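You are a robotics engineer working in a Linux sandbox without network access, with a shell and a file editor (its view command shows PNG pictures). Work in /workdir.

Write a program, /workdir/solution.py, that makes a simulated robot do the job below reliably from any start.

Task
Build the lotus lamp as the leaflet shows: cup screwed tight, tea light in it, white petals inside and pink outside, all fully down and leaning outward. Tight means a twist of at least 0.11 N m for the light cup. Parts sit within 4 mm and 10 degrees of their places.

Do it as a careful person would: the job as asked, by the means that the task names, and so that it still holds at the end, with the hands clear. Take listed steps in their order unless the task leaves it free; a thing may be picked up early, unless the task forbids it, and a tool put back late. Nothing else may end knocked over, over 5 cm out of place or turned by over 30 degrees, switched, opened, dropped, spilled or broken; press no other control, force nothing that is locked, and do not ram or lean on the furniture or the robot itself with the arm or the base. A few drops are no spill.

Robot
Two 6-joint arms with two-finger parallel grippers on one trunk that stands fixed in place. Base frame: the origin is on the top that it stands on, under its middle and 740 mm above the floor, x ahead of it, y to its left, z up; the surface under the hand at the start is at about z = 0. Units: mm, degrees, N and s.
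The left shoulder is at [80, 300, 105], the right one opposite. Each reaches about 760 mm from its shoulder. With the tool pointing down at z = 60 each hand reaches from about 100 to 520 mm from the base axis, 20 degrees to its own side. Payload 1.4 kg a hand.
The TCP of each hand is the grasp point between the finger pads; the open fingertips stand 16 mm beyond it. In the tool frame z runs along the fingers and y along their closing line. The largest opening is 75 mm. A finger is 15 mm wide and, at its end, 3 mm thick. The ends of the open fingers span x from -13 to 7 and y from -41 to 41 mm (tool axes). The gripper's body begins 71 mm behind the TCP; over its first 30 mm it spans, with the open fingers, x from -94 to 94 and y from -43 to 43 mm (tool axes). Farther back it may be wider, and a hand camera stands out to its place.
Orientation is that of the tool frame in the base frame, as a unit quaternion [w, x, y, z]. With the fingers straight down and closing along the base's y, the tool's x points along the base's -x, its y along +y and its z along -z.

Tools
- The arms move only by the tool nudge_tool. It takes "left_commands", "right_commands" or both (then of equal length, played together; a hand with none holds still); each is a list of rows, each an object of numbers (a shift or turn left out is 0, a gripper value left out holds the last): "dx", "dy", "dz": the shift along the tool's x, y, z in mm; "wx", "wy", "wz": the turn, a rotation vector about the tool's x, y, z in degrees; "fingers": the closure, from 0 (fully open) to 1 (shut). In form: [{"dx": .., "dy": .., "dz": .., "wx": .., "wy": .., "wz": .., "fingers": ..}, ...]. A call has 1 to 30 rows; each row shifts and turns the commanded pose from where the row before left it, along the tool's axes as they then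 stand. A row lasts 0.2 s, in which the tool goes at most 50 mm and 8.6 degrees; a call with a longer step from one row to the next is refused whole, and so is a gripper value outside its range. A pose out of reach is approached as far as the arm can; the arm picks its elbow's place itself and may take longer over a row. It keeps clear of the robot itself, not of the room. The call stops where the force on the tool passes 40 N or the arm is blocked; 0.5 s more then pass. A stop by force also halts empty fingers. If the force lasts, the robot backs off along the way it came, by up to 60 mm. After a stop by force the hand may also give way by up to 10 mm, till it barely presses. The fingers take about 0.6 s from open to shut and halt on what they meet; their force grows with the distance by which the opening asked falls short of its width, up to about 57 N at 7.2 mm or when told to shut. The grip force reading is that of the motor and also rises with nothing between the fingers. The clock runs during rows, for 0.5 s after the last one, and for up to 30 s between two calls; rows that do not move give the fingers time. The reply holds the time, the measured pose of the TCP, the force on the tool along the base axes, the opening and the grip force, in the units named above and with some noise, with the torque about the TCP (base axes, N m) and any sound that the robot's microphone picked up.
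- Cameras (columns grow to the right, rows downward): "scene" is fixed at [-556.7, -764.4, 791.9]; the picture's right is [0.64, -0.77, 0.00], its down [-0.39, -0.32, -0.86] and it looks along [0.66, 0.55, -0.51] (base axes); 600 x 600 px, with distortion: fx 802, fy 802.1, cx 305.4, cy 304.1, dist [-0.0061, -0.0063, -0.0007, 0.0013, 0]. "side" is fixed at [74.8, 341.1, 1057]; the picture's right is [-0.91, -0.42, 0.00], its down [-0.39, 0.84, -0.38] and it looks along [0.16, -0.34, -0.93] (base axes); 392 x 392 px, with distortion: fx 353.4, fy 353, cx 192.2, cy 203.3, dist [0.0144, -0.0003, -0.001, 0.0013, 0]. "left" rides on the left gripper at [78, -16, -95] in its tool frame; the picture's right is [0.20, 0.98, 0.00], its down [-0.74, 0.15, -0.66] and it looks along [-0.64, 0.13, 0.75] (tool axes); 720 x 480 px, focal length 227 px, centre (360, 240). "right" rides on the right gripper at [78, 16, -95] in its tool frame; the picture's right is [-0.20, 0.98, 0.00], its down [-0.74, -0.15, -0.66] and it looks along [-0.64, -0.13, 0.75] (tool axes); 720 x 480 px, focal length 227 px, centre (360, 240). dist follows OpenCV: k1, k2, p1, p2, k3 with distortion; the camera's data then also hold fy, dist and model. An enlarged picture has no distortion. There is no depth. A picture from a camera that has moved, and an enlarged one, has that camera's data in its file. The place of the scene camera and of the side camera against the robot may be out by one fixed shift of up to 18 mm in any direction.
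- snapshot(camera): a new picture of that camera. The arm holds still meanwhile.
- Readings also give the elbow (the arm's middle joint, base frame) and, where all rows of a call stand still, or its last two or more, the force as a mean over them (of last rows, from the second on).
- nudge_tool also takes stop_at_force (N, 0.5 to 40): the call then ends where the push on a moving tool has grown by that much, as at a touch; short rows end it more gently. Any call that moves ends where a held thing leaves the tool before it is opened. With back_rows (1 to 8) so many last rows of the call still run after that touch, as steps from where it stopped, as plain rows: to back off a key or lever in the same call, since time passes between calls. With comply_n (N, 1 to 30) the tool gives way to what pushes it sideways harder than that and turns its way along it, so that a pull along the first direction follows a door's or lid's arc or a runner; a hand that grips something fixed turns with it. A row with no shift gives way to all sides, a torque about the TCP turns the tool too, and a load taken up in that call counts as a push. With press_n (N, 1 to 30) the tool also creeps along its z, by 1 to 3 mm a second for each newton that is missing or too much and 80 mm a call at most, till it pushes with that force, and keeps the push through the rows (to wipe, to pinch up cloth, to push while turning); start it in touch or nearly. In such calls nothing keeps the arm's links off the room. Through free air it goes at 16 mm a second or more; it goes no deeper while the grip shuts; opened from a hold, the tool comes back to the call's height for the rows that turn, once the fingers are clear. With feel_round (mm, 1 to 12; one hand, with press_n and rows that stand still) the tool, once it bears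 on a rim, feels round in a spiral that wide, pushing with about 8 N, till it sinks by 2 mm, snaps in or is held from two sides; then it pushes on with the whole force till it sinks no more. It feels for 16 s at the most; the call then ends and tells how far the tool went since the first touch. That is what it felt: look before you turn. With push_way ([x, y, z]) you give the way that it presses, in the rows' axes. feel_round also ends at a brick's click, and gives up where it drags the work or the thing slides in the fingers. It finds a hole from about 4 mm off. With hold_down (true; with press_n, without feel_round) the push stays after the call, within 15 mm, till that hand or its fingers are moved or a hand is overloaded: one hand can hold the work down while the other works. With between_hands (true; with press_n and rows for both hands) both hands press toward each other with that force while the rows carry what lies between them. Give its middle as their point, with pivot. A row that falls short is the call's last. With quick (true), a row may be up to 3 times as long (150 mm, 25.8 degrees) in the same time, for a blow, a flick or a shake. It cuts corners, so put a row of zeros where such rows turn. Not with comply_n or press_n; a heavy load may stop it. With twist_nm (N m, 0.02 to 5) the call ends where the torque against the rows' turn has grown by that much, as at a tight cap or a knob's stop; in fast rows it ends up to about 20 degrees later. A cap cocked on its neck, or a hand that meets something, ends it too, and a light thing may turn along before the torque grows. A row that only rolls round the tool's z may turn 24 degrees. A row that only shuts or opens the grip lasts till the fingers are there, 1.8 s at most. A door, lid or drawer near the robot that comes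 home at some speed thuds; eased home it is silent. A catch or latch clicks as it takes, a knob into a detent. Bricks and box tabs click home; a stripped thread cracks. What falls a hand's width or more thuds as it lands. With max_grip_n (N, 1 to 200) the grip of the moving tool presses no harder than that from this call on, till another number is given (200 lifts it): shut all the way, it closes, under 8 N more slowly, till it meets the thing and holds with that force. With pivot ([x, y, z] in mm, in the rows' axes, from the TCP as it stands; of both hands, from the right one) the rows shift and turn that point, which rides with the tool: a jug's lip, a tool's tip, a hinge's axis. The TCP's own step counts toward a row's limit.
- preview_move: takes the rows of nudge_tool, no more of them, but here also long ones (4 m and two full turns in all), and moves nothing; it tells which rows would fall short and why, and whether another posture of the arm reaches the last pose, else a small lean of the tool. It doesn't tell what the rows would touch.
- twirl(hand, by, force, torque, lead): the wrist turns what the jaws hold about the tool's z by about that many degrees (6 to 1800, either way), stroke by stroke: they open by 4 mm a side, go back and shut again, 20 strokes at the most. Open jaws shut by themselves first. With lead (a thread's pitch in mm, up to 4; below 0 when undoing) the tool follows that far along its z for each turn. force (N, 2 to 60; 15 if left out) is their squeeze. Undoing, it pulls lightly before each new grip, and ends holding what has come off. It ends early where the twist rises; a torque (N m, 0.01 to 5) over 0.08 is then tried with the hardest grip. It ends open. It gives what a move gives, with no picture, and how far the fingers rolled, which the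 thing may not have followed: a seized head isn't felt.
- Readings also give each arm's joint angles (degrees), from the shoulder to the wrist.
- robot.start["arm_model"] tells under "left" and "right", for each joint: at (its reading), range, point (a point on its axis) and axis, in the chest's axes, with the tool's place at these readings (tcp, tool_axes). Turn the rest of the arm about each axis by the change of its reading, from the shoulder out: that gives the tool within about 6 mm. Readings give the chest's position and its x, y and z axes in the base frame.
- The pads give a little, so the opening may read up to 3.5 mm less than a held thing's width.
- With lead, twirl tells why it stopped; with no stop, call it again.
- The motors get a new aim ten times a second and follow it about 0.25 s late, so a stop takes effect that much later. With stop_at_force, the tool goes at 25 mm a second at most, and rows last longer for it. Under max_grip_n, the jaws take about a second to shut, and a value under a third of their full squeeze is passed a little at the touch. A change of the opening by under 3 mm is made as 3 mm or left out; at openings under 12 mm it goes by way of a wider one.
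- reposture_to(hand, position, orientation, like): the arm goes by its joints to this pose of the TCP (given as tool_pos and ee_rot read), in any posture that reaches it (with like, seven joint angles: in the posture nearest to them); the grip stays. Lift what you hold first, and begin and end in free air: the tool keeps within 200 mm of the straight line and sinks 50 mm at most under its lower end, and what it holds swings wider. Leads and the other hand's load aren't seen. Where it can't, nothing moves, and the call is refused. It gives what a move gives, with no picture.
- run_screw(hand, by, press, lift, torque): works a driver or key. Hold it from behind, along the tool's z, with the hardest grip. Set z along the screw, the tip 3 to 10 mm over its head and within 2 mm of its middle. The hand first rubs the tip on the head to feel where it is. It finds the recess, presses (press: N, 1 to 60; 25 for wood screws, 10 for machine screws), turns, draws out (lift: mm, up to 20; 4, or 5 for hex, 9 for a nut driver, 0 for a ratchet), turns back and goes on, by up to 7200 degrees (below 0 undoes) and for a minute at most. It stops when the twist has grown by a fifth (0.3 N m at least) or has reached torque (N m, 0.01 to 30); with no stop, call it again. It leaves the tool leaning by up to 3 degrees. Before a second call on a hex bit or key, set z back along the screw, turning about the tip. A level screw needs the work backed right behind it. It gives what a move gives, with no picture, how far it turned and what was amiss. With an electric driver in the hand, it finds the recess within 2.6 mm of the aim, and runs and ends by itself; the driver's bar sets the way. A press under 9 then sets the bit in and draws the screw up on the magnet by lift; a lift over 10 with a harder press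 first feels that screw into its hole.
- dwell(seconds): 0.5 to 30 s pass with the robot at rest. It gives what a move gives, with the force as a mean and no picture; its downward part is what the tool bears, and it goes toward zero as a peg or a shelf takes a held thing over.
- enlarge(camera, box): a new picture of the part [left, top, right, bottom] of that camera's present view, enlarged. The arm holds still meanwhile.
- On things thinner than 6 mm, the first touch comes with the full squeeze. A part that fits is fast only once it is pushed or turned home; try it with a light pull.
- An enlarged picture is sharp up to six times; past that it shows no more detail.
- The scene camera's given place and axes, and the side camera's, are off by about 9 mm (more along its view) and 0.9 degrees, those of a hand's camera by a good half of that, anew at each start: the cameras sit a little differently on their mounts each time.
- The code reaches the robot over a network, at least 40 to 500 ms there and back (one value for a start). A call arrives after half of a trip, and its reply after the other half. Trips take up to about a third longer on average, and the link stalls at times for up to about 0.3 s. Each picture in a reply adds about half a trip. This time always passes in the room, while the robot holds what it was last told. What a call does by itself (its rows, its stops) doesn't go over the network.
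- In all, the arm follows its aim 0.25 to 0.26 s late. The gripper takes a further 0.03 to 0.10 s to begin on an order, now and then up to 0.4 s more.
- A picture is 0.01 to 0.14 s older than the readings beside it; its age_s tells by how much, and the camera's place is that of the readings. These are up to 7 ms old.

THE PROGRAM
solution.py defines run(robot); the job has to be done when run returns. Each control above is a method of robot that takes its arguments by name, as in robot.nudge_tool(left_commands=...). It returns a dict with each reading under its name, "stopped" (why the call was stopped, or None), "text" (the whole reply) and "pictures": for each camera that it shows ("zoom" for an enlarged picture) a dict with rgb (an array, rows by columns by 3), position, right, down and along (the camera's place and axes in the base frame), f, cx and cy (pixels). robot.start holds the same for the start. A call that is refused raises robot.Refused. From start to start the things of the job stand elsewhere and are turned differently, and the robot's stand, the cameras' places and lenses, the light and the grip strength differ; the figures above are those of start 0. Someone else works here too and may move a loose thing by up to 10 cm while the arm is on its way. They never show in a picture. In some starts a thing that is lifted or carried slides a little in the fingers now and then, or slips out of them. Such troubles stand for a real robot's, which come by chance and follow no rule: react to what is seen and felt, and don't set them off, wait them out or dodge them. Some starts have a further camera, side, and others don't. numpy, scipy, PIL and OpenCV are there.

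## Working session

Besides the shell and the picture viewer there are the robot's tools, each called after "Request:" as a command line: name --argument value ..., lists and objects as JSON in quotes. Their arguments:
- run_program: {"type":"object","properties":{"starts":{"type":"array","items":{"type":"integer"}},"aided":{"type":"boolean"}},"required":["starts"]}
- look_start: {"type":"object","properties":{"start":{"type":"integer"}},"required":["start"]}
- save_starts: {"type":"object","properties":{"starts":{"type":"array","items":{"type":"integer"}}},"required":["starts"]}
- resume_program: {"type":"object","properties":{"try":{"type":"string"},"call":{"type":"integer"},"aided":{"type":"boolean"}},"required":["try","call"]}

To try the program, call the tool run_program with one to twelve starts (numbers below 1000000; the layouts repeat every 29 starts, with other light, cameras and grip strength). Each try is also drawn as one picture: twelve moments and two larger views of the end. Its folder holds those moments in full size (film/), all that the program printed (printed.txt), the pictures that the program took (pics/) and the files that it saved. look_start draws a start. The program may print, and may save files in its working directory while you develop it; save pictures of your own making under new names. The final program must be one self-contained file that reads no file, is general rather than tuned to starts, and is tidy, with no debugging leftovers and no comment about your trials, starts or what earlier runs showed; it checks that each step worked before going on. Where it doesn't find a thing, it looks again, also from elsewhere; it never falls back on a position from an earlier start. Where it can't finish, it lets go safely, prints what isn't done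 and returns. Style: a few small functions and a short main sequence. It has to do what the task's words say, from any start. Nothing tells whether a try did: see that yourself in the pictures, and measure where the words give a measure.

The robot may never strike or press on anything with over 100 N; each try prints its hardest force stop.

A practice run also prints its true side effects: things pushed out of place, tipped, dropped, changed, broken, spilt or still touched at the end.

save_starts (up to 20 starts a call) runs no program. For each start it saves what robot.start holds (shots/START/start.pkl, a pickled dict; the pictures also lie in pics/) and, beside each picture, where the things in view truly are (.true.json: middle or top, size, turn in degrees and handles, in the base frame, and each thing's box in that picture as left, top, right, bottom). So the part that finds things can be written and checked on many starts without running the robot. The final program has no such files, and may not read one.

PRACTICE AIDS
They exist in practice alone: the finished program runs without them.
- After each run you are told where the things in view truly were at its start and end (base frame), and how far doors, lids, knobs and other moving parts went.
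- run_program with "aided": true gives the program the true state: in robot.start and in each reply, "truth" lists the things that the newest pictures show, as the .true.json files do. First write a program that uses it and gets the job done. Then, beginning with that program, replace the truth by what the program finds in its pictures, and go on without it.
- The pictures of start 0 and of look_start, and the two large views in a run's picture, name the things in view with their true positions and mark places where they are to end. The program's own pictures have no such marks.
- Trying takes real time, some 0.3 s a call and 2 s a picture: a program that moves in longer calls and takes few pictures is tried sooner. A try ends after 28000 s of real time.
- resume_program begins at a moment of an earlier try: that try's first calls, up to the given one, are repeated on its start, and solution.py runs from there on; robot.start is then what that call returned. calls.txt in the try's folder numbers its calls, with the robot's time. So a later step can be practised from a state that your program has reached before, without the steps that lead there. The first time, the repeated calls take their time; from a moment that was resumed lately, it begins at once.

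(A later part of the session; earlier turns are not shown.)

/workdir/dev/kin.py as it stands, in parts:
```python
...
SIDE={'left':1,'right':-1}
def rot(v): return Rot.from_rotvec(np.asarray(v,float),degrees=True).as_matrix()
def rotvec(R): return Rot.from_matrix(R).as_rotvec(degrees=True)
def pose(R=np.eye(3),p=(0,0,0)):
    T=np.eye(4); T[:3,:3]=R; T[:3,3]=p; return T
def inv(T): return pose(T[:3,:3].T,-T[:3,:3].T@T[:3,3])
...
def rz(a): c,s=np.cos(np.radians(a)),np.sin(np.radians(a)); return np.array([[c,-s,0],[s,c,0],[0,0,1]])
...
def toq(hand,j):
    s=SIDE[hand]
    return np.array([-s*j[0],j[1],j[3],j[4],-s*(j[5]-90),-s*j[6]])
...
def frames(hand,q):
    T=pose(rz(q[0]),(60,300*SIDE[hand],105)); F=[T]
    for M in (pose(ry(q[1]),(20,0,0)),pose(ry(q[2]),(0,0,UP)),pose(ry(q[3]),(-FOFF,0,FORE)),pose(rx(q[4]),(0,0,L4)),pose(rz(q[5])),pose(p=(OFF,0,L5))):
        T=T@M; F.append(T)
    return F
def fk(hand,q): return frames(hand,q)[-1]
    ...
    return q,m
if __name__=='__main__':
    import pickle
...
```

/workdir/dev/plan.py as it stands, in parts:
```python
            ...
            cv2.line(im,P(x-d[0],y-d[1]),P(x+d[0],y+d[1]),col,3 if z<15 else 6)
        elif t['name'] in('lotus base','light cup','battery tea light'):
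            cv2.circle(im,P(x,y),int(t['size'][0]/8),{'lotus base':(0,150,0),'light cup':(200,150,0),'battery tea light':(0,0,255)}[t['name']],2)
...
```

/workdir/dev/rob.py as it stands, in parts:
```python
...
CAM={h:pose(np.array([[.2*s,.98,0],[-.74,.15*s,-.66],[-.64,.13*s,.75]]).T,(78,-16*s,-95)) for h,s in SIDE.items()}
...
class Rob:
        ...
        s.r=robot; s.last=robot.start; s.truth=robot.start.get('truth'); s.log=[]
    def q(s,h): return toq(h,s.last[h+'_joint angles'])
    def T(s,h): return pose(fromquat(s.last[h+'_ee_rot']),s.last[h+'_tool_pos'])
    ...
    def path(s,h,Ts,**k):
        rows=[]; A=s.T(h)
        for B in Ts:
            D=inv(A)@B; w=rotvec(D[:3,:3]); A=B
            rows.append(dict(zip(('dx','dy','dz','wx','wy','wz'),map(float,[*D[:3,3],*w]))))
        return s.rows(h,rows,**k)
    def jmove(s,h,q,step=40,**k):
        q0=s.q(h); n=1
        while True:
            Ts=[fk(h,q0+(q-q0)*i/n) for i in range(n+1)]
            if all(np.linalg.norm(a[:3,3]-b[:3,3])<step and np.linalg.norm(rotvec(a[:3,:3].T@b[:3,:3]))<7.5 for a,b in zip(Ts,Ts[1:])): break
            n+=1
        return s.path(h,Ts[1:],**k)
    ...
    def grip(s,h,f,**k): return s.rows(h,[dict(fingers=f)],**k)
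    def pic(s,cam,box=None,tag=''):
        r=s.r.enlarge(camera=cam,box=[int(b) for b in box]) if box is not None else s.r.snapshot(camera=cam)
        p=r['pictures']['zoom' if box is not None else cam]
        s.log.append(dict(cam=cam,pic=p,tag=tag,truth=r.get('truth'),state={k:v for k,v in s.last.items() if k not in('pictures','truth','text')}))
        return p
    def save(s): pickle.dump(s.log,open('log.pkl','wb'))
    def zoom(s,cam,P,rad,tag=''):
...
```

View /workdir/dev/v.png

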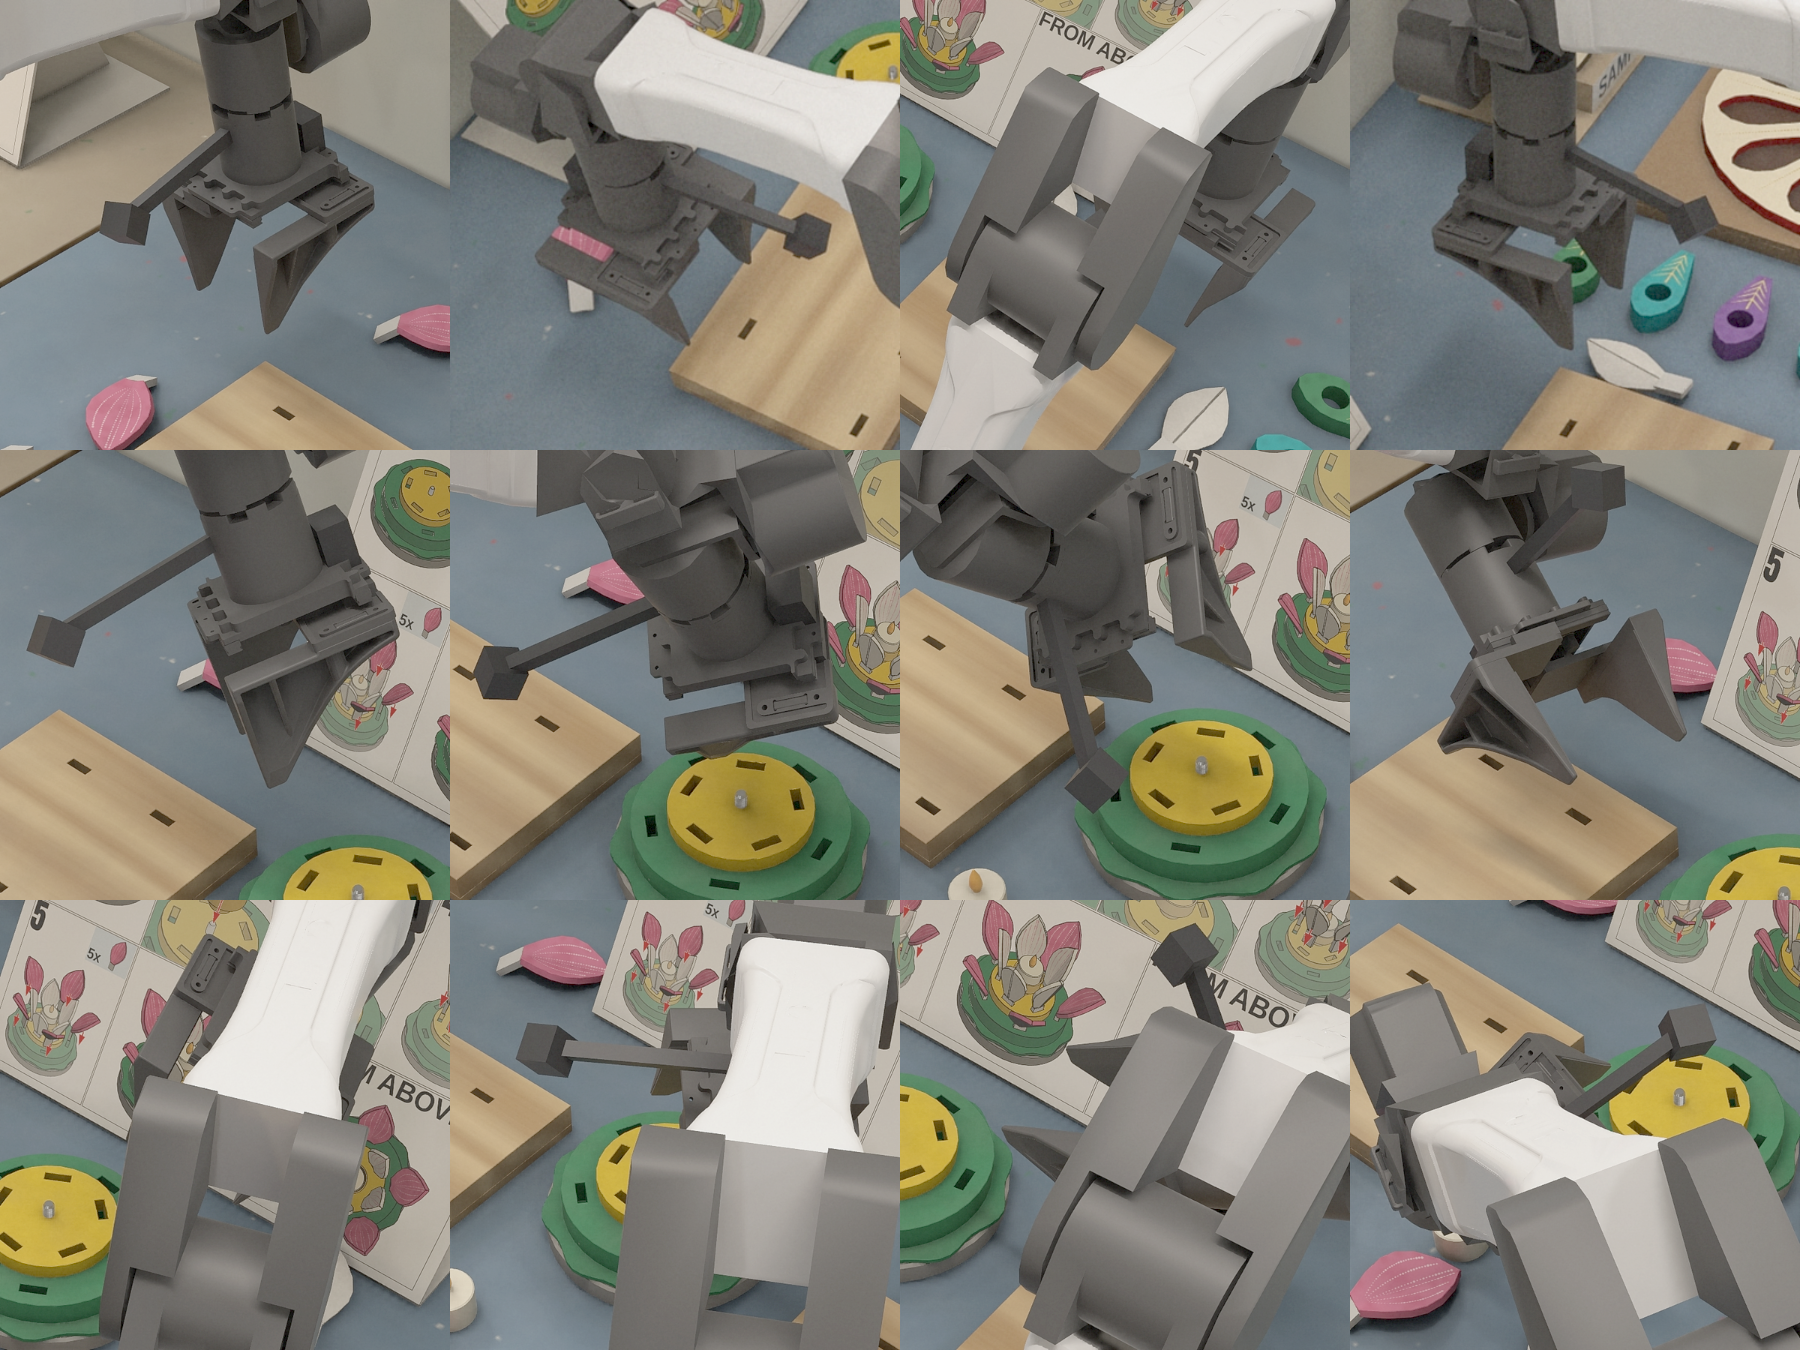

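View /workdir/runs/006_start27/pics/041_zoom.png

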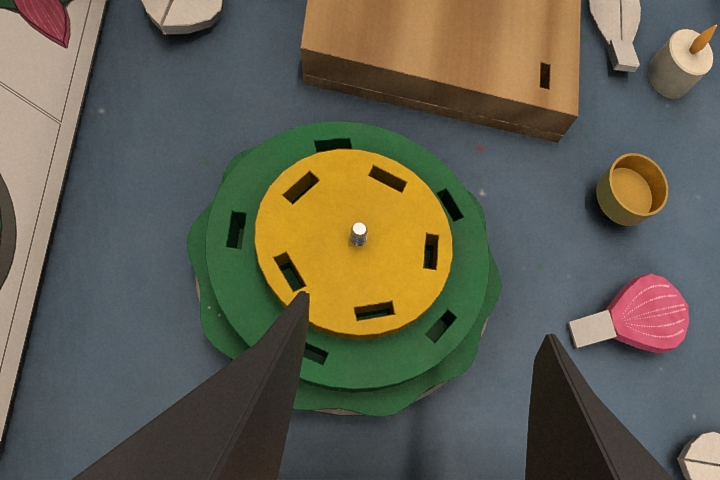

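```bash
cd /workdir; cat > dev/vis.py <<'E'
import numpy as np, cv2
from scipy.optimize import least_squares
from scipy.ndimage import map_coordinates
from kin import *
def apply(T,P): return np.asarray(P,float)@T[:3,:3].T+T[:3,3]
def step(x): return pose(rot(x[3:6]),x[:3])
class View:
    def __init__(s,p):
        s.rgb=p['rgb']; s.f=p['f']; s.c=np.array([p['cx'],p['cy']])-.5
        u,_,vt=np.linalg.svd(np.array([p['right'],p['down'],p['along']]).T)
        s.T=pose(u@vt,p['position'])
        s.img=cv2.GaussianBlur(s.rgb.astype(np.float32),(0,0),.8)
        s.hsv=cv2.cvtColor(cv2.GaussianBlur(s.rgb,(0,0),1),cv2.COLOR_RGB2HSV)
    def px(s,Pc): return s.f*Pc[...,:2]/Pc[...,2:]+s.c
    def ray(s,uv): uv=np.asarray(uv,float); return np.concatenate([(uv-s.c)/s.f,np.ones(uv.shape[:-1]+(1,))],-1)
    def prof(s,uv,n,r):
        t=np.arange(-r,r+.1,.5); g=(uv[:,None]+t[None,:,None]*n[:,None]).astype(np.float32)
        return t,cv2.remap(s.img,g[...,0],g[...,1],cv2.INTER_LINEAR,borderMode=cv2.BORDER_REPLICATE)
def show(v,segs=(),pts=(),scale=1):
    im=cv2.resize(v.rgb[...,::-1],None,fx=scale,fy=scale,interpolation=cv2.INTER_CUBIC).copy()
    for P,col in pts:
        for p in P:
            if np.all(np.abs(p)<1e4): cv2.circle(im,tuple((((p+.5)*scale-.5)*16).astype(int)),14,col,-1,cv2.LINE_AA,4)
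    for P,col in segs: cv2.polylines(im,[(((np.asarray(P)+.5)*scale-.5)*16).astype(np.int32)],False,col,1,cv2.LINE_AA,4)
    return im
def tile(ims,cols,w,out='/workdir/dev/v.png'):
    ims=[cv2.resize(i,(w,int(i.shape[0]*w/i.shape[1])),interpolation=cv2.INTER_AREA) for i in ims]
    h=max(i.shape[0] for i in ims); ims=[np.pad(i,((0,h-i.shape[0]),(0,0),(0,0))) for i in ims]
    while len(ims)%cols: ims.append(ims[0]*0)
    cv2.imwrite(out,np.vstack([np.hstack(ims[i:i+cols]) for i in range(0,len(ims),cols)]))
E
cat > dev/basefit.py <<'E'
import pickle,sys
from vis import *
G0=dict(ri=36.,wi=17.5,ti=6.8,Ry=46.,zy=55.,ro=57.,wo=17.5,to=6.8,Rg=70.,zg=40.)
def model(G):
    P=[];Nn=[];K=[]
    for ring,(r,w,t,z,a0) in enumerate(((G['ri'],G['wi'],G['ti'],G['zy'],0),(G['ro'],G['wo'],G['to'],G['zg'],36))):
        for k in range(5):
            R=rz(a0+72*k)
            for s in(1,-1):
                for u in np.linspace(-.38,.38,6): P.append(R@[r+s*t/2,u*w,z]); Nn.append(R@[s,0,0]); K.append(ring)
                for u in (-.22,0,.22): P.append(R@[r+u*t,s*w/2,z]); Nn.append(R@[0,s,0]); K.append(ring)
    for kk,(r,z) in enumerate(((G['Ry'],G['zy']),(G['Rg'],G['zg']))):
        for a in range(0,360,5): P.append(rz(a)@[r,0,z]); Nn.append(rz(a)@[-1,0,0]); K.append(2+kk)
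    return np.array(P),np.array(Nn),np.array(K)
def edges(v,T,P,N,r):
    uv=v.px(apply(T,P)); tg=v.px(apply(T,P+np.cross(N,[0,0,1])*.1))-uv
    n=np.stack([tg[:,1],-tg[:,0]],1); n/=np.linalg.norm(n,axis=1)[:,None]
    n*=np.sign(((v.px(apply(T,P+N*.1))-uv)*n).sum(1))[:,None]
    t,pr=v.prof(uv,n,r); g=pr.sum(2); d=g[:,2:]-g[:,:-2]; t=t[1:-1]
    i=np.clip(np.argmax(d,1),1,len(t)-2); k=np.arange(len(i)); a,b,c=d[k,i-1],d[k,i],d[k,i+1]
    off=t[i]+.25*np.clip((a-c)/np.minimum(a-2*b+c,-1e-3),-2,2)
    H,W=v.rgb.shape[:2]
    ok=(b>5)&(np.abs(off)<r-1.2)&(uv>4).all(1)&(uv<[W-4,H-4]).all(1)
    return uv+off[:,None]*n,n,ok
def init(v,B):
    h,s,val=[v.hsv[...,i].astype(int) for i in range(3)]
    m=((h>15)&(h<30)&(s>190)&(val>90)).astype(np.uint8)
    cs,hi=cv2.findContours(m,cv2.RETR_CCOMP,cv2.CHAIN_APPROX_NONE)
    T=inv(v.T)@B; c0=v.px(apply(T,[0,0,55.]))
    i=max(range(len(cs)),key=lambda i:cv2.contourArea(cs[i])/(1+np.linalg.norm(cs[i][:,0].mean(0)-c0)/200))
    holes=[cs[j][:,0].mean(0) for j in range(len(cs)) if hi[0,j,3]==i and cv2.contourArea(cs[j])>60]
    if len(holes)<4: return None
    W=apply(v.T,v.ray(np.array(holes)))-v.T[:3,3]; W=v.T[:3,3]+W*((55-v.T[2,3])/W[:,2:]); c=W.mean(0)
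    k=np.linalg.norm(W-c,axis=1)>18; W=W[k]; holes=np.array(holes)[k]
    if len(W)!=5: return None
    c=W.mean(0); a=np.degrees(np.arctan2(*(W-c)[:,1::-1].T))-rotvec(B[:3,:3])[2]
    a0=np.degrees(np.angle(np.exp(5j*np.radians(a)).sum()))/5
    print('phase',round(a0,1),end=' ')
    a0=PH; idx=np.round((a-a0)/72)
    B2=B@pose(rz(a0)); P=np.array([rz(72*i)@[36,0,55] for i in idx]); T=inv(v.T)@B2
    x=least_squares(lambda x:np.r_[(v.px(apply(T@step(x),P))-holes).ravel(),.02*x[:3],.1*x[3:]],np.zeros(6)).x
    return T@step(x)
PH=18
if __name__=='__main__':
    data=[]
    for run in sys.argv[1:]:
        for l in pickle.load(open(run+'/log.pkl','rb')):
            if l['tag']!='base': continue
            v=View(l['pic']); t=[t for t in l['truth'] if t['name']=='lotus base'][0]
            B=pose(rz(t['yaw']),t['centre'][:2]+[0]); T=init(v,B)
            if T is not None: data.append(dict(v=v,T=T,B=B@pose(rz(PH)),run=run,hand=l['cam'],q=toq(l['cam'],l['state'][l['cam']+'_joint angles']),state=l['state']))
    print(len(data))
    G=dict(G0); names=[k for k in G if k not in('zy','ri')]
    for it,r in enumerate((9,7,6,4,3,3)):
        P,N,K=model(G)
        for d in data:
            d['e'],d['n'],d['ok']=edges(d['v'],d['T'],P,N,r)
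            if it==0: d['ok']&=(K%2==0)
            d['ok']&=(K!=3)|(it>2)
        def res(d,T,P): return ((d['v'].px(apply(T,P))-d['e'])*d['n']).sum(1)[d['ok']]
        for rep in range(1):
            H=0;g=0;keep=[]
            for d in data:
                x=least_squares(lambda x:res(d,d['T']@step(x),P),np.zeros(6),loss='cauchy',f_scale=r/6).x; d['T']=d['T']@step(x)
                r0=res(d,d['T'],P); w=1/np.sqrt(1+(r0/(r/6))**2)
                A=np.array([res(d,d['T']@step(e*.01),P)-r0 for e in np.eye(6)]).T/.01*w[:,None]
                Bm=np.array([res(d,d['T'],model({**G,k:G[k]+.01})[0])-r0 for k in names]).T/.01*w[:,None]
                Q=np.linalg.pinv(A)@Bm; Bm=Bm-A@Q; H=H+Bm.T@Bm; g=g+Bm.T@(r0*w); keep.append(Q); d['med']=np.median(np.abs(r0))
            dx=-np.linalg.solve(H+np.eye(len(H)),g)
            for k,x in zip(names,dx): G[k]+=x
            for d,Q in zip(data,keep): d['T']=d['T']@step(-Q@dx)
        print({k:round(float(x),2) for k,x in G.items()},np.median([d['med'] for d in data]))
    P,N,K=model(G)
    tile([show(d['v'],pts=[(d['v'].px(apply(d['T'],P)),(255,0,255))]) for d in data[::len(data)//4][:4]],2,720)
    for d in data:
        d['Cn']=d['v'].T; d['Ct']=d['B']@inv(d['T']); D=inv(d['Cn'])@d['Ct']
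        print(d['run'][-2:],d['hand'][0],d['q'].round(0),(d['Ct'][:3,3]-d['Cn'][:3,3]).round(1),rotvec(d['Ct'][:3,:3]@d['Cn'][:3,:3].T).round(1),round(d['med'],2)); del d['v']
    pickle.dump(data,open('dev/basefit.pkl','wb'))
E
python3 dev/basefit.py runs/006_start27 runs/006_start20
```

```text
phase -15.3 phase -16.5 phase -17.1 phase -17.3 phase -15.9 phase -16.5 phase -17.4 phase -18.4 phase -18.7 phase -18.0 phase -18.4 phase -16.1 phase -15.9 phase -16.4 phase -16.7 phase -21.4 phase -20.3 phase -18.3 phase -18.9 phase -18.6 phase -18.5 phase -19.1 phase -19.7 phase -21.0 phase -20.9 phase -22.4 phase -21.4 phase -20.8 phase -20.9 phase -15.8 phase -15.9 phase -16.7 phase -16.4 phase -16.0 phase -15.8 phase -15.7 phase -15.8 phase -16.0 phase -15.9 phase -15.7 phase -16.0 phase -16.2 phase -16.3 phase -16.2 phase -17.2 phase -18.1 phase -17.5 phase -17.1 phase -17.7 phase -17.8 phase -17.4 phase -15.9 phase -15.3 phase -18.1 54
{'ri': 36.0, 'wi': 18.17, 'ti': 6.55, 'Ry': 46.73, 'zy': 55.0, 'ro': 57.0, 'wo': 17.5, 'to': 6.8, 'Rg': 70.0, 'zg': 40.0} 0.6215255492850367
{'ri': 36.0, 'wi': 18.29, 'ti': 6.49, 'Ry': 46.87, 'zy': 55.0, 'ro': 57.28, 'wo': 17.93, 'to': 6.91, 'Rg': 70.0, 'zg': 41.19} 0.3963220735232259
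{'ri': 36.0, 'wi': 18.31, 'ti': 6.48, 'Ry': 46.89, 'zy': 55.0, 'ro': 57.45, 'wo': 18.17, 'to': 6.89, 'Rg': 70.0, 'zg': 42.21} 0.3392210643895589
{'ri': 36.0, 'wi': 18.31, 'ti': 6.47, 'Ry': 46.91, 'zy': 55.0, 'ro': 57.59, 'wo': 18.36, 'to': 6.81, 'Rg': 70.52, 'zg': 42.8} 0.40314833640096515
{'ri': 36.0, 'wi': 18.31, 'ti': 6.47, 'Ry': 46.91, 'zy': 55.0, 'ro': 57.64, 'wo': 18.42, 'to': 6.73, 'Rg': 70.68, 'zg': 43.11} 0.2552291005585948
{'ri': 36.0, 'wi': 18.31, 'ti': 6.47, 'Ry': 46.91, 'zy': 55.0, 'ro': 57.65, 'wo': 18.43, 'to': 6.68, 'Rg': 70.72, 'zg': 43.25} 0.2118095351964085
27 l [-27.  29.  58.  80.  17.   1.] [-55.1 -81.4  -8.9] [ 1.5 -4.4 34.7] 0.18
27 l [-48.  25.  72.  61. -22.   4.] [-18.2 -84.9  -4.3] [ 0.3 -3.6 35. ] 0.17
27 l [-34.  -0. 101.  34.  18. -28.] [  20.7 -174.1   32.1] [29.1  3.  23.7] 0.67
27 l [-28.   8. 103.  24.  26. -50.] [  19.5 -146.5    2.5] [31.8  0.4 21.5] 0.56
27 l [-16.  15. 108.  18.  49. -40.] [ 155.5 -146.1   77.1] [43.7 46.9 22. ] 0.64
27 l [-17.   9.  96.  34.  50. -28.] [ 225.7 -104.8   32.8] [27.  52.8 12.3] 0.76
27 l [-37.  24.  74.  65.   3. -69.] [  9.2 -94.  -75.1] [ 27.6 -12.7  12.4] 0.62
27 l [-47.   0. 106.  28. -24. -74.] [ 39.5 154.   50.3] [-30.4  10.6 -24.6] 0.63
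27 l [-53.  -9. 131.   3. -34. -98.] [ 26.9 143.5  68.4] [-24.3  11.3 -24.9] 0.66
27 l [-37. -24. 133.  13.  -7. -88.] [  40.4 -177.7    5.3] [26.4  2.5 27.4] 0.53
27 l [ -49.   12.   98.   45.  -37. -106.] [160.2  33.9  31.9] [-15.5  55.4 -10.6] 0.61
27 l [-18.  -8. 122.  48.  33. -99.] [-29.9 -84.6  -5.8] [ 1.8 -4.3 34.9] 0.15
27 l [-40.  29.  56.  68.  -2.  58.] [-76.4 -28.7  -2.1] [ 0.4 -4.2 35.1] 0.18
27 l [-57.   9.  95.  46. -17.  89.] [-45.9 -47.7  -1.4] [-0.5 -3.9 34.9] 0.21
27 l [-60. -11. 131.  12. -22.  98.] [ 179.2 -103.4   70. ] [25.2 47.4 17.1] 0.56
27 r [ 54.  -4. 125.  13.  14. -90.] [-57.8  45.5 -13.2] [ -3.4   3.3 -32.3] 0.23
27 r [  43.   15.   77.   73.   -8. -104.] [-70.7   6.3 -13. ] [ -0.5   3.3 -32.8] 0.18
27 r [ 13.  37.  65.  72. -69.   8.] [44.4 -9.9 13.8] [-0.7 17.  -5.9] 0.43
27 r [ 11.  24.  94.  50. -57.  43.] [-55.9  45.8  -4.9] [  0.9   0.4 -34.7] 0.22
27 r [  4.  26.  99.  56. -63.  48.] [-80.2  45.3  -5.6] [  1.   -0.2 -35.2] 0.18
27 r [ 10.  27.  92.  25. -70.  42.] [-51.9  12.7 -54. ] [ 10.2  -4.4 -26.7] 0.43
27 r [  6.  29.  93.  55. -61.  84.] [-85.4  -8.5  -9.6] [  1.    0.2 -34.8] 0.16
27 r [  7.  16. 105.  37. -42.  99.] [-71.5  -5.7 -11.9] [  0.4   1.2 -33.9] 0.16
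27 r [ 26.   3. 112.  28. -17.  97.] [  5.7  21.8 -14.1] [ -1.3   2.6 -33.2] 0.19
27 r [ 28.   0. 104.  34.  -1.  98.] [  2.2  11.  -17.2] [ -1.9   3.3 -33.2] 0.16
27 r [ 40.   4. 105.  35.   9.  74.] [36.5 45.1 -9.1] [ -2.3   3.3 -32.9] 0.21
27 r [ 28. -11. 132.   1. -15.  69.] [  5.2  72.3 -11.1] [ -2.3   2.3 -33.6] 0.16
27 r [ 27.  18.  83.  64.  -6. 107.] [  0.2 -16.6 -11.4] [ -0.2   3.1 -33.2] 0.17
27 r [ 24.  26.  71.  67. -17.  81.] [-1.7 -6.3 -9.4] [ -0.1   2.4 -33.1] 0.15
20 l [-27.  28.  60.  79.  17.   1.] [-45.9 -80.4  -9.1] [ 0.9 -0.7 34.1] 0.19
20 l [-11.  39.  57.  80.  44.  -9.] [-79.1 -57.2 -10.3] [ 0.8 -1.6 34.6] 0.19
20 l [-17.   9.  95.  36.  50. -28.] [-37.9 -85.7 -12.4] [ 1.4 -1.5 35.5] 0.18
20 l [-27.   8. 104.  24.  26. -49.] [  9.1 -73.7 -11.9] [ 1.7 -0.9 34.8] 0.18
20 l [-34.  -1. 102.  33.  18. -29.] [   7.1 -100.   -11. ] [ 1.9 -0.9 35. ] 0.2
20 l [-48.  25.  71.  62. -22.   5.] [ -8.8 -75.3  -4.5] [ 1.6  0.7 34.4] 0.17
20 l [-58.   9.  95.  45. -18.  89.] [-21.6 -43.7  -7.8] [ 1.8 -0.  34.1] 0.16
20 l [-60. -11. 131.  13. -22.  97.] [-41.2 -79.3  -5. ] [ 2.4 -0.3 34.7] 0.17
20 l [-41.  27.  58.  67.  -4.  58.] [-61.1 -26.7  -6.5] [ 1.5 -0.1 34.1] 0.19
20 l [-48.   1. 106.  28. -24. -74.] [ 62.1 -63.6 -11.9] [ 2.4  0.7 34.8] 0.2
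20 l [ -49.   12.   98.   44.  -37. -107.] [ 65.5 -26.7 -10.2] [ 1.8  1.3 34.7] 0.21
20 l [ -27.   -3.  111.   46.    7. -100.] [  6.9 -61.9 -11.7] [ 1.2 -0.1 34.2] 0.16
20 l [-19.  16.  87.  57.  27. -80.] [-11.9 -38.  -12.3] [ 1.1 -0.8 34.3] 0.12
20 l [ -12.   17.  105.   54.   51. -106.] [-54.7 -24.3  -8. ] [ 0.5 -1.8 34.6] 0.16
20 r [ 30.  37.  52.  73. -42.   0.] [-31.8  40.2 -15.5] [-21.  -14.9  12.6] 0.53
20 r [ 33.  24.  70.  52. -25.  35.] [-20.5 -24.7 -58.1] [ -8.7 -15.7  22.5] 0.53
20 r [ 40.   3. 106.  34.  10.  73.] [ -3.3   2.7 -67.1] [-15.3 -12.7   2.3] 0.71
20 r [31. 10. 87. 50. -2. 89.] [ -74.2  -33.8 -114.1] [ -4.1 -32.   21.3] 0.62
20 r [ 32.   6.  99.  48. -12.  76.] [-13.4 -24.7 -89.4] [ -6.4 -18.6  17. ] 0.62
20 r [28.  4. 99. 34. -6. 96.] [ -91.1   41.6 -106.5] [-22.6 -30.1   8.8] 0.68
20 r [ 28.  -0. 105.  34.  -1.  99.] [ -90.    42.4 -113.6] [-24.7 -33.7   8.9] 0.7
20 r [ 24.  25.  71.  67. -17.  81.] [-77.  -11.9 -64.5] [ -5.9 -26.7  23.6] 0.75
20 r [ 10.  28.  92.  27. -70.  41.] [-66.5  25.5 -35.6] [ -5.2 -27.5  -0.5] 0.8
20 r [  43.   15.   77.   73.   -8. -104.] [ 78.8  30.8 -17.3] [-2.1  2.9 34.7] 0.22
20 r [  70.   -2.  124.   24.   40. -107.] [ 57.4 -73.6 -76.6] [27.3 13.9  2.2] 0.76
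```

View /workdir/dev/v.png

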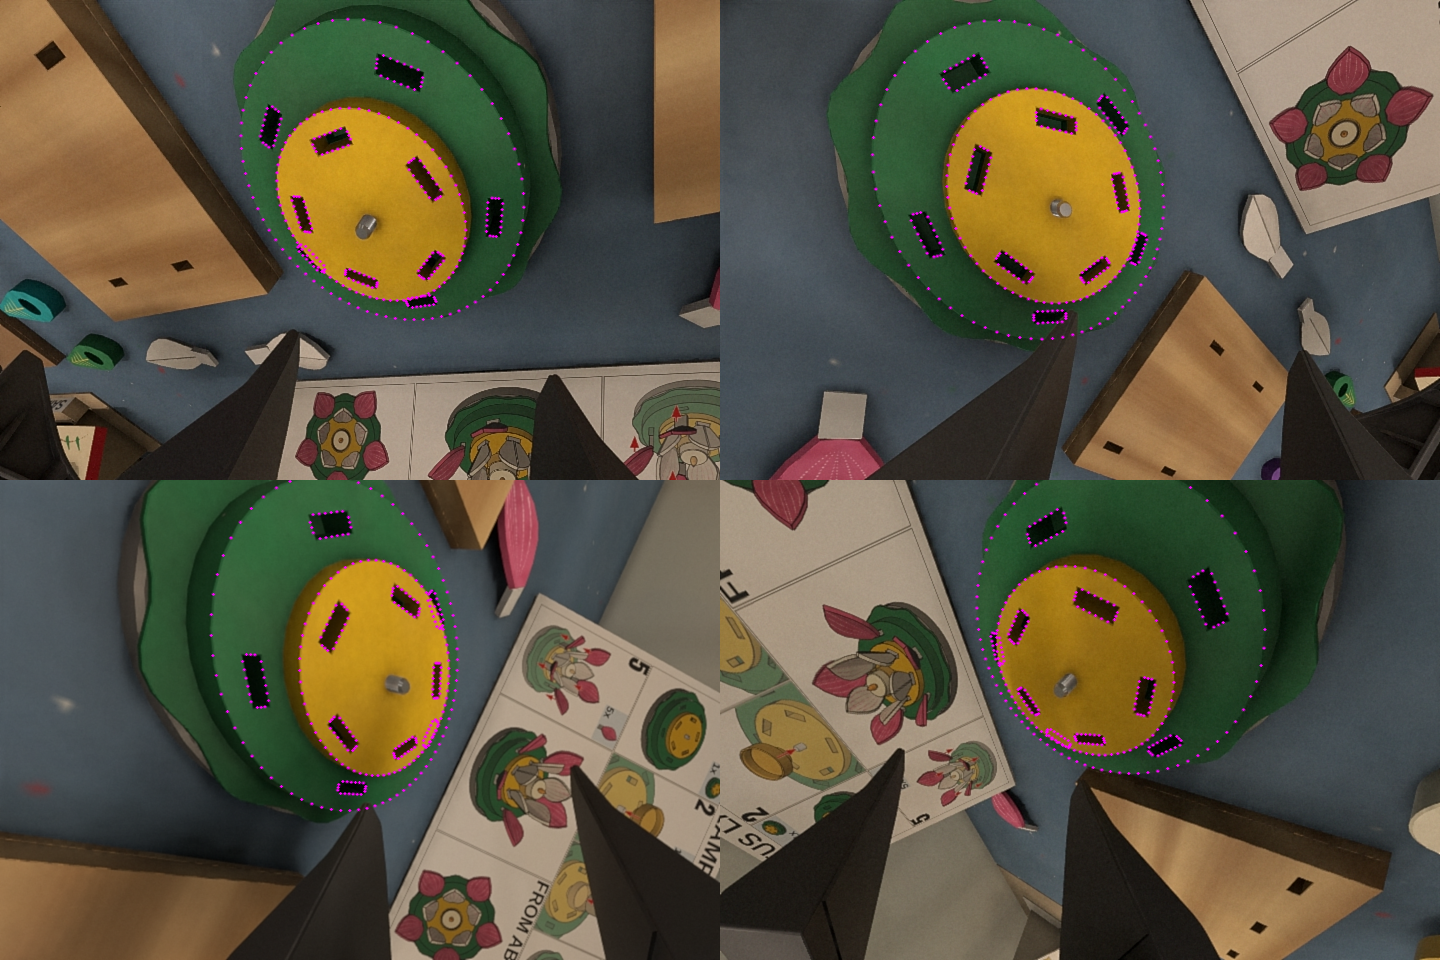

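```bash
cd /workdir; sed -i 's/^PH=18/PH=-18/; s/^G0=.*/G0=dict(ri=36.,wi=18.3,ti=6.5,Ry=46.9,zy=55.,ro=57.65,wo=18.4,to=6.6,Rg=70.,zg=43.25)/; s/^    print(.phase.*//' dev/basefit.py; python3 dev/basefit.py runs/006_start27 runs/006_start20 | cut -c1-150 | awk 'NR<8 || NR%2==0'
cat > dev/calfit.py <<'E'
import pickle
from vis import *
from rob import CAM
data=[d for d in pickle.load(open('dev/basefit.pkl','rb')) if d['med']<.3]
groups=sorted({(d['run'],d['hand']) for d in data})
print(groups)
def torque(h,q):
    F=frames(h,q); m=[(1,(0,0,130),1.2),(2,(-50,0,130),1.),(3,(30,0,60),.4),(4,(0,0,40),.4),(5,(0,0,80),.7)]
    ax=[2,1,1,1,0,2]; t=np.zeros(6)
    for j in range(6):
        for k,c,w in m:
            if k>=j: t[j]+=np.cross((apply(F[k],c)-F[j][:3,3])/1e3,[0,0,-9.81*w])@F[j][:3,ax[j]]
    return t
for d in data: d['tau']=torque(d['hand'],d['q'])
print(np.abs([d['tau'] for d in data]).max(0))
def run(use):
    n=6+6+6+6+6
    prior=np.r_[[4]*6,[4]*3,[.5]*3,np.r_[[4]*3,[2]*3]*(1 if 'mount' in use else 1e-3),np.array([2]*6)*(1 if 'sag' in use else 1e-3),np.array([.05]*6)*(1 if 'gain' in use else 1e-4)]
    def res(x,raw=False):
        out=[]
        for d in data:
            g=groups.index((d['run'],d['hand'])); p=x[2+g*n:2+g*n+n]
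            q=d['q']+p[:6]+p[18:24]*d['tau']+p[24:30]*(d['q']-[0,25,72,82,0,0])
            M=pose(p=(60,300*SIDE[d['hand']],105))
            C=M@step(p[12:18])@inv(M)@fk(d['hand'],q)@CAM[d['hand']]@step(p[6:12])
            T=d['T']@pose(p=(0,0,55)); T[:3,3]*=1+x[0]
            D=inv(d['B']@pose(p=(0,0,55+x[1])))@C@T
            out.append(np.r_[D[:3,3]/.7,rotvec(D[:3,:3])/.3])
        if raw: return np.array(out)*[.7,.7,.7,.3,.3,.3]
        return np.r_[np.ravel(out),(x[2:].reshape(-1,n)/prior).ravel(),x[1]/5]
    x=least_squares(res,np.zeros(2+n*len(groups)),max_nfev=8).x
    print(use,'scale',x[0].round(4),'dz',x[1].round(1),'rms',res(x,True).std(0).round(2))
    for g in range(len(groups)):
        p=x[2+g*n:2+g*n+n].round(2); print('  ',groups[g][1],'q',p[:6],'cam',p[6:12],*(['mount',p[12:18]] if 'mount' in use else []),*(['sag',p[18:24]] if 'sag' in use else []),*(['gain',p[24:30]] if 'gain' in use else []))
run([]); run(['mount']); run(['mount','sag']); run(['mount','sag','gain'])
E
python3 dev/calfit.py
```

```text
54
{'ri': 36.0, 'wi': 18.33, 'ti': 6.51, 'Ry': 46.9, 'zy': 55.0, 'ro': 57.65, 'wo': 18.4, 'to': 6.6, 'Rg': 70.0, 'zg': 43.25} 0.14359365208901703
{'ri': 36.0, 'wi': 18.34, 'ti': 6.51, 'Ry': 46.9, 'zy': 55.0, 'ro': 57.65, 'wo': 18.46, 'to': 6.63, 'Rg': 70.0, 'zg': 43.45} 0.1687152637936797
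{'ri': 36.0, 'wi': 18.34, 'ti': 6.51, 'Ry': 46.9, 'zy': 55.0, 'ro': 57.65, 'wo': 18.46, 'to': 6.63, 'Rg': 70.0, 'zg': 43.47} 0.1497478681406153
{'ri': 36.0, 'wi': 18.33, 'ti': 6.51, 'Ry': 46.9, 'zy': 55.0, 'ro': 57.65, 'wo': 18.46, 'to': 6.63, 'Rg': 70.59, 'zg': 43.44} 0.20774467080686213
{'ri': 36.0, 'wi': 18.33, 'ti': 6.51, 'Ry': 46.9, 'zy': 55.0, 'ro': 57.65, 'wo': 18.46, 'to': 6.64, 'Rg': 70.69, 'zg': 43.4} 0.16570007599568382
{'ri': 36.0, 'wi': 18.33, 'ti': 6.51, 'Ry': 46.9, 'zy': 55.0, 'ro': 57.65, 'wo': 18.46, 'to': 6.64, 'Rg': 70.73, 'zg': 43.39} 0.16098937477637687
27 l [-27.  29.  58.  80.  17.   1.] [ -0.3 -11.3  -9.1] [-0.  -4.6 -1.3] 0.15
27 l [-34.  -0. 101.  34.  18. -28.] [ 0.6 -8.4 -3.5] [-0.3 -4.5 -0.2] 0.13
27 l [-16.  15. 108.  18.  49. -40.] [-4. -7. -5.] [ 0.6 -4.9  0.1] 0.13
27 l [-37.  24.  74.  65.   3. -69.] [-3.1 -2.5 -5.6] [-0.6 -4.  -1.2] 0.17
27 l [-53.  -9. 131.   3. -34. -98.] [-5.5  1.9  5.9] [-0.8 -2.9  0. ] 0.16
27 l [ -49.   12.   98.   45.  -37. -106.] [-6.1 -0.4  5.3] [-0.9 -2.9 -0.7] 0.15
27 l [-40.  29.  56.  68.  -2.  58.] [ -8.3 -14.7  -2.1] [-0.9 -4.  -0.9] 0.18
27 l [-60. -11. 131.  12. -22.  98.] [-14.1  -9.2   1.6] [-1.5 -3.4 -0.5] 0.13
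27 r [  43.   15.   77.   73.   -8. -104.] [ -0.4   1.8 -13.1] [-1.4  3.   3.2] 0.2
27 r [ 11.  24.  94.  50. -57.  43.] [16.  -2.8 -4.7] [0.7 0.7 1.4] 0.2
27 r [ 10.  27.  92.  25. -70.  42.] [15.6 -3.3 -4.1] [0.4 0.5 0.8] 0.18
27 r [  7.  16. 105.  37. -42.  99.] [  7.   -6.8 -11.9] [-0.   1.3  2.1] 0.16
27 r [ 28.   0. 104.  34.  -1.  98.] [  8.4 -13.1 -17.1] [-2.7  2.6  2.8] 0.16
27 r [ 28. -11. 132.   1. -15.  69.] [ 15.1 -11.1 -11.1] [-2.9  1.4  2.4] 0.18
27 r [ 24.  26.  71.  67. -17.  81.] [  8.2 -11.7  -9.3] [-0.8  2.3  2.9] 0.14
20 l [-11.  39.  57.  80.  44.  -9.] [  1.7  -4.5 -10.3] [ 0.3 -1.7 -1.4] 0.15
20 l [-27.   8. 104.  24.  26. -49.] [  5.8   0.9 -11.9] [ 1.4 -1.4 -1.1] 0.17
20 l [-48.  25.  71.  62. -22.   5.] [ 9.  -0.2 -4.5] [ 1.7  0.1 -1.5] 0.18
20 l [-60. -11. 131.  13. -22.  97.] [  5.5 -10.2  -5. ] [ 2.2 -1.  -1.3] 0.13
20 l [-48.   1. 106.  28. -24. -74.] [  5.9   6.3 -11.9] [ 2.4 -0.1 -1.2] 0.16
20 l [ -27.   -3.  111.   46.    7. -100.] [ -0.7  -0.2 -11.8] [ 1.1 -0.5 -1.8] 0.13
20 l [ -12.   17.  105.   54.   51. -106.] [-7.2 -6.2 -7.9] [-0.  -1.9 -1.3] 0.14
20 r [ 33.  24.  70.  52. -25.  35.] [15.2 -7.3 -9.3] [-1.2  4.1 -0.5] 0.18
20 r [31. 10. 87. 50. -2. 89.] [ 12.5  -8.4 -15.3] [-0.5  3.9 -0.4] 0.18
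20 r [28.  4. 99. 34. -6. 96.] [ 11.8  -5.9 -17.3] [-0.4  4.   0.2] 0.16
20 r [ 24.  25.  71.  67. -17.  81.] [ 11.4  -5.7 -10.4] [-0.2  4.  -0.9] 0.17
20 r [  43.   15.   77.   73.   -8. -104.] [  7.3  -1.8 -17.3] [-1.1  3.3 -1.3] 0.16
[('runs/006_start20', 'left'), ('runs/006_start20', 'right'), ('runs/006_start27', 'left'), ('runs/006_start27', 'right')]
[0.00000000e+00 1.00857395e+01 6.47459474e+00 1.41287966e+00
 6.56351972e-01 1.85767619e-16]
[] scale 0.0438 dz -3.2 rms [1.11 1.13 1.63 0.35 0.4  0.24]
   left q [ 0.2   0.4   0.03 -0.03  0.13  2.25] cam [ 0.42 -0.71  1.78 -0.17  0.14  0.15]
   right q [-1.97  1.35 -0.67  2.6  -2.05 -0.03] cam [-0.84 -2.14  4.24  0.36 -0.52 -0.41]
   left q [-1.64 -1.21  1.91 -3.91 -1.54  0.47] cam [-2.62  4.46 -3.93 -0.45  0.14  0.25]
   right q [-1.47  1.81 -1.53  3.52 -1.83 -3.77] cam [ 6.35  2.98  5.45 -0.17  0.04 -0.31]
['mount'] scale 0.0436 dz -1.3 rms [0.59 0.61 0.44 0.12 0.11 0.16]
   left q [ 0.56 -0.43  0.45  0.08  0.34  2.42] cam [0.64 0.93 1.1  0.01 0.13 0.13] mount [ 0.16 -4.95  0.57  0.57  0.03  0.14]
   right q [-0.36 -0.21  0.49  2.81 -2.04  1.3 ] cam [-2.99  0.28  2.23  0.05 -0.34 -0.14] mount [14.09 -3.85 -1.93 -0.7  -0.24 -0.09]
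   left q [-0.21  0.3   0.51 -3.99 -0.99  1.06] cam [-2.45  3.27  0.05 -0.05  0.14  0.24] mount [-14.29  -1.33   2.91   0.08  -0.54  -0.05]
   right q [-0.42 -0.16  0.22  3.27 -1.91 -2.91] cam [ 4.61  5.6   3.92 -0.27  0.16 -0.1 ] mount [11.74 -0.94 -0.72 -0.56  0.03 -0.1 ]
['mount', 'sag'] scale 0.0418 dz -1.9 rms [0.57 0.57 0.36 0.09 0.09 0.12]
   left q [ 0.53 -0.32 -0.37  0.12  0.3   2.42] cam [ 0.58 -0.05  2.57  0.    0.13  0.13] mount [ 0.11 -4.85  0.18  0.18 -0.38  0.13] sag [ 0.    0.04  0.15  0.14  0.63 -0.  ]
   right q [-0.36 -0.12  0.28  2.65 -2.1   1.29] cam [-3.01 -0.6   3.3   0.05 -0.32 -0.11] mount [14.04 -4.16 -1.4  -0.49 -0.54 -0.09] sag [-0.    0.03  0.07  0.09  0.6   0.  ]
   left q [-0.22 -0.35  0.62 -3.97 -0.96  1.03] cam [-2.36  2.61  1.21 -0.07  0.14  0.24] mount [-12.79  -2.34   1.55  -0.21  -0.95  -0.06] sag [-0.    0.08  0.05  0.26  0.83  0.  ]
   right q [-0.34  0.65 -1.78  3.13 -1.8  -2.87] cam [ 4.49  4.14  5.57 -0.27  0.18 -0.08] mount [ 9.99 -2.7   0.89 -0.16 -0.29 -0.08] sag [-0.    0.    0.31  0.    0.56  0.  ]
['mount', 'sag', 'gain'] scale 0.0425 dz -1.9 rms [0.55 0.53 0.33 0.09 0.09 0.11]
   left q [ 0.44 -1.37 -0.16  0.32  0.3   2.33] cam [ 0.68 -0.51  2.87 -0.01  0.12  0.12] mount [-0.44 -3.7  -0.03  0.13 -0.52  0.11] sag [ 0.    0.2   0.02  0.37 -0.38  0.  ] gain [-0.   -0.02  0.01  0.   -0.01 -0.  ]
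   right q [-0.08  0.75 -0.65  2.67 -2.17  1.42] cam [-3.12 -0.92  3.58 -0.03 -0.31 -0.1 ] mount [12.82 -6.28 -0.76 -0.22 -1.04 -0.02] sag [-0.    0.04  0.14  0.07 -0.32  0.  ] gain [-0.01 -0.    0.    0.   -0.01 -0.  ]
   left q [-0.24 -0.79  0.81 -3.93 -0.95  1.02] cam [-2.36  2.64  1.1  -0.07  0.14  0.24] mount [-12.99  -2.16   1.45  -0.21  -0.97  -0.06] sag [ 0.    0.14 -0.01  0.3   1.13 -0.  ] gain [-0.   -0.01  0.    0.    0.    0.  ]
   right q [-0.38  1.25 -2.23  3.31 -1.8  -2.94] cam [ 4.49  3.6   5.99 -0.25  0.19 -0.08] mount [ 9.68 -3.25  0.56 -0.24 -0.16 -0.1 ] sag [-0.   -0.08  0.35 -0.16 -0.56  0.  ] gain [ 0.    0.01  0.   -0.   -0.01  0.  ]
```

```bash
cd /workdir; cat > solution.py <<'E'
import sys
sys.path.insert(0,'/workdir/dev')
from rob import *
PTS=np.array([[0,40,16,1],[0,-40,16,1],[-94,60,-71,1],[-94,-60,-71,1],[95,25,-95,1],[95,-25,-95,1],[-110,0,-166,1]]).T
def clear(h,q,zmin):
    P=fk(h,q)@PTS
    return P[2].min()>zmin and (P[0]-.3*P[2]).max()<480 and P[0].min()>140 and (P[1]*SIDE[h]).min()>-110
def run(robot):
    R=Rob(robot); rng=np.random.default_rng(2)
    park=np.array([0,-20,110,60,0,0.])
    def tour(h,B,n,rad,tag,dmax,zmin,elev=.3):
        qs=[]
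        for i in range(60000):
            q=rng.uniform([-90,-40,30,-60,-70,-110],[90,70,150,85,70,110])
            C=fk(h,q)@CAM[h]; c=inv(C)@[*B,1]; d=np.linalg.norm(c[:3])
            if not(110<d<dmax and c[2]>0 and abs(c[0]/c[2])<.8 and -.6<c[1]/c[2]<-.1 and (C[2,3]-B[2])/d>elev and clear(h,q,zmin)): continue
            qs.append((q,(C[:3,3]-B)/d))
            if len(qs)>6*n: break
        if not qs: return
        sel=[max(qs,key=lambda a:a[1][2])]
        while len(sel)<n: sel.append(max(qs,key=lambda a:min(np.linalg.norm(a[1]-b[1]) for b in sel)))
        qs=[a[0] for a in sel]
        while qs:
            cur=R.q(h); q=qs.pop(int(np.argmin([np.abs(q-cur).max() for q in qs])))
            if not all(clear(h,cur+(q-cur)*t,min(zmin,100)-15) for t in np.linspace(.1,1,10)): R.jmove(h,np.array([(cur[0]+q[0])/2,-10,90,60,0,0.]))
            R.jmove(h,q); R.zoom(h,B,rad,tag)
    T=robot.start['truth']
    for h in SIDE:
        B=np.array([t['centre'] for t in R.truth if t['name']=='lotus base'][0]); B[2]=50
        tour(h,B,6,110,'base',260,115,.7)
        mine=[t for t in T if t['centre'][1]*SIDE[h]>-20 and t['name'] in('lotus petal','light cup','battery tea light')]
        seen=set()
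        for t in mine:
            key=(t['name'],t['size'][0],t['tilt']//10)
            if key in seen or (t['name']=='lotus petal' and t['tilt'] not in (3,57,76,101)): continue
            seen.add(key); print(h,t)
            tour(h,np.array(t['centre']),6 if 'petal' in t['name'] else 4,52 if 'petal' in t['name'] else 40,f"{t['name']} {t['size'][0]} {t['tilt']}",250,105)
        R.jmove(h,park)
    for f in (0,.5,1):
        for h in SIDE: R.grip(h,f); R.pic(h,[180,140,540,380],f'fing{f}')
    for h in SIDE: R.grip(h,0)
    for roll in (0,90):
        R.jmove('left',np.array([-30,10,70,20,0,roll]))
        P=R.T('left')@[-30,0,-70,1]; best=None
        for i in range(20000):
            q=rng.uniform([-20,-40,30,-80,-80,-110],[60,60,150,85,80,110])
            C=fk('right',q)@CAM['right']; c=inv(C)@P
            if c[2]>0 and abs(c[0]/c[2])<.6 and -.5<c[1]/c[2]<-.3 and clear('right',q,150) and (fk('right',q)@PTS)[1].max()<-60:
                d=(inv(R.T('left'))@C[:,3]-[-30,0,-70,1])[:3]; sc=abs(d[1 if roll==0 else 0])/np.linalg.norm(d)
                if best is None or sc>best[0]: best=sc,q
        print(best); R.jmove('right',best[1]); R.zoom('right',P[:3],150,'other')
    R.save()
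E
```

```text
(no output)
```

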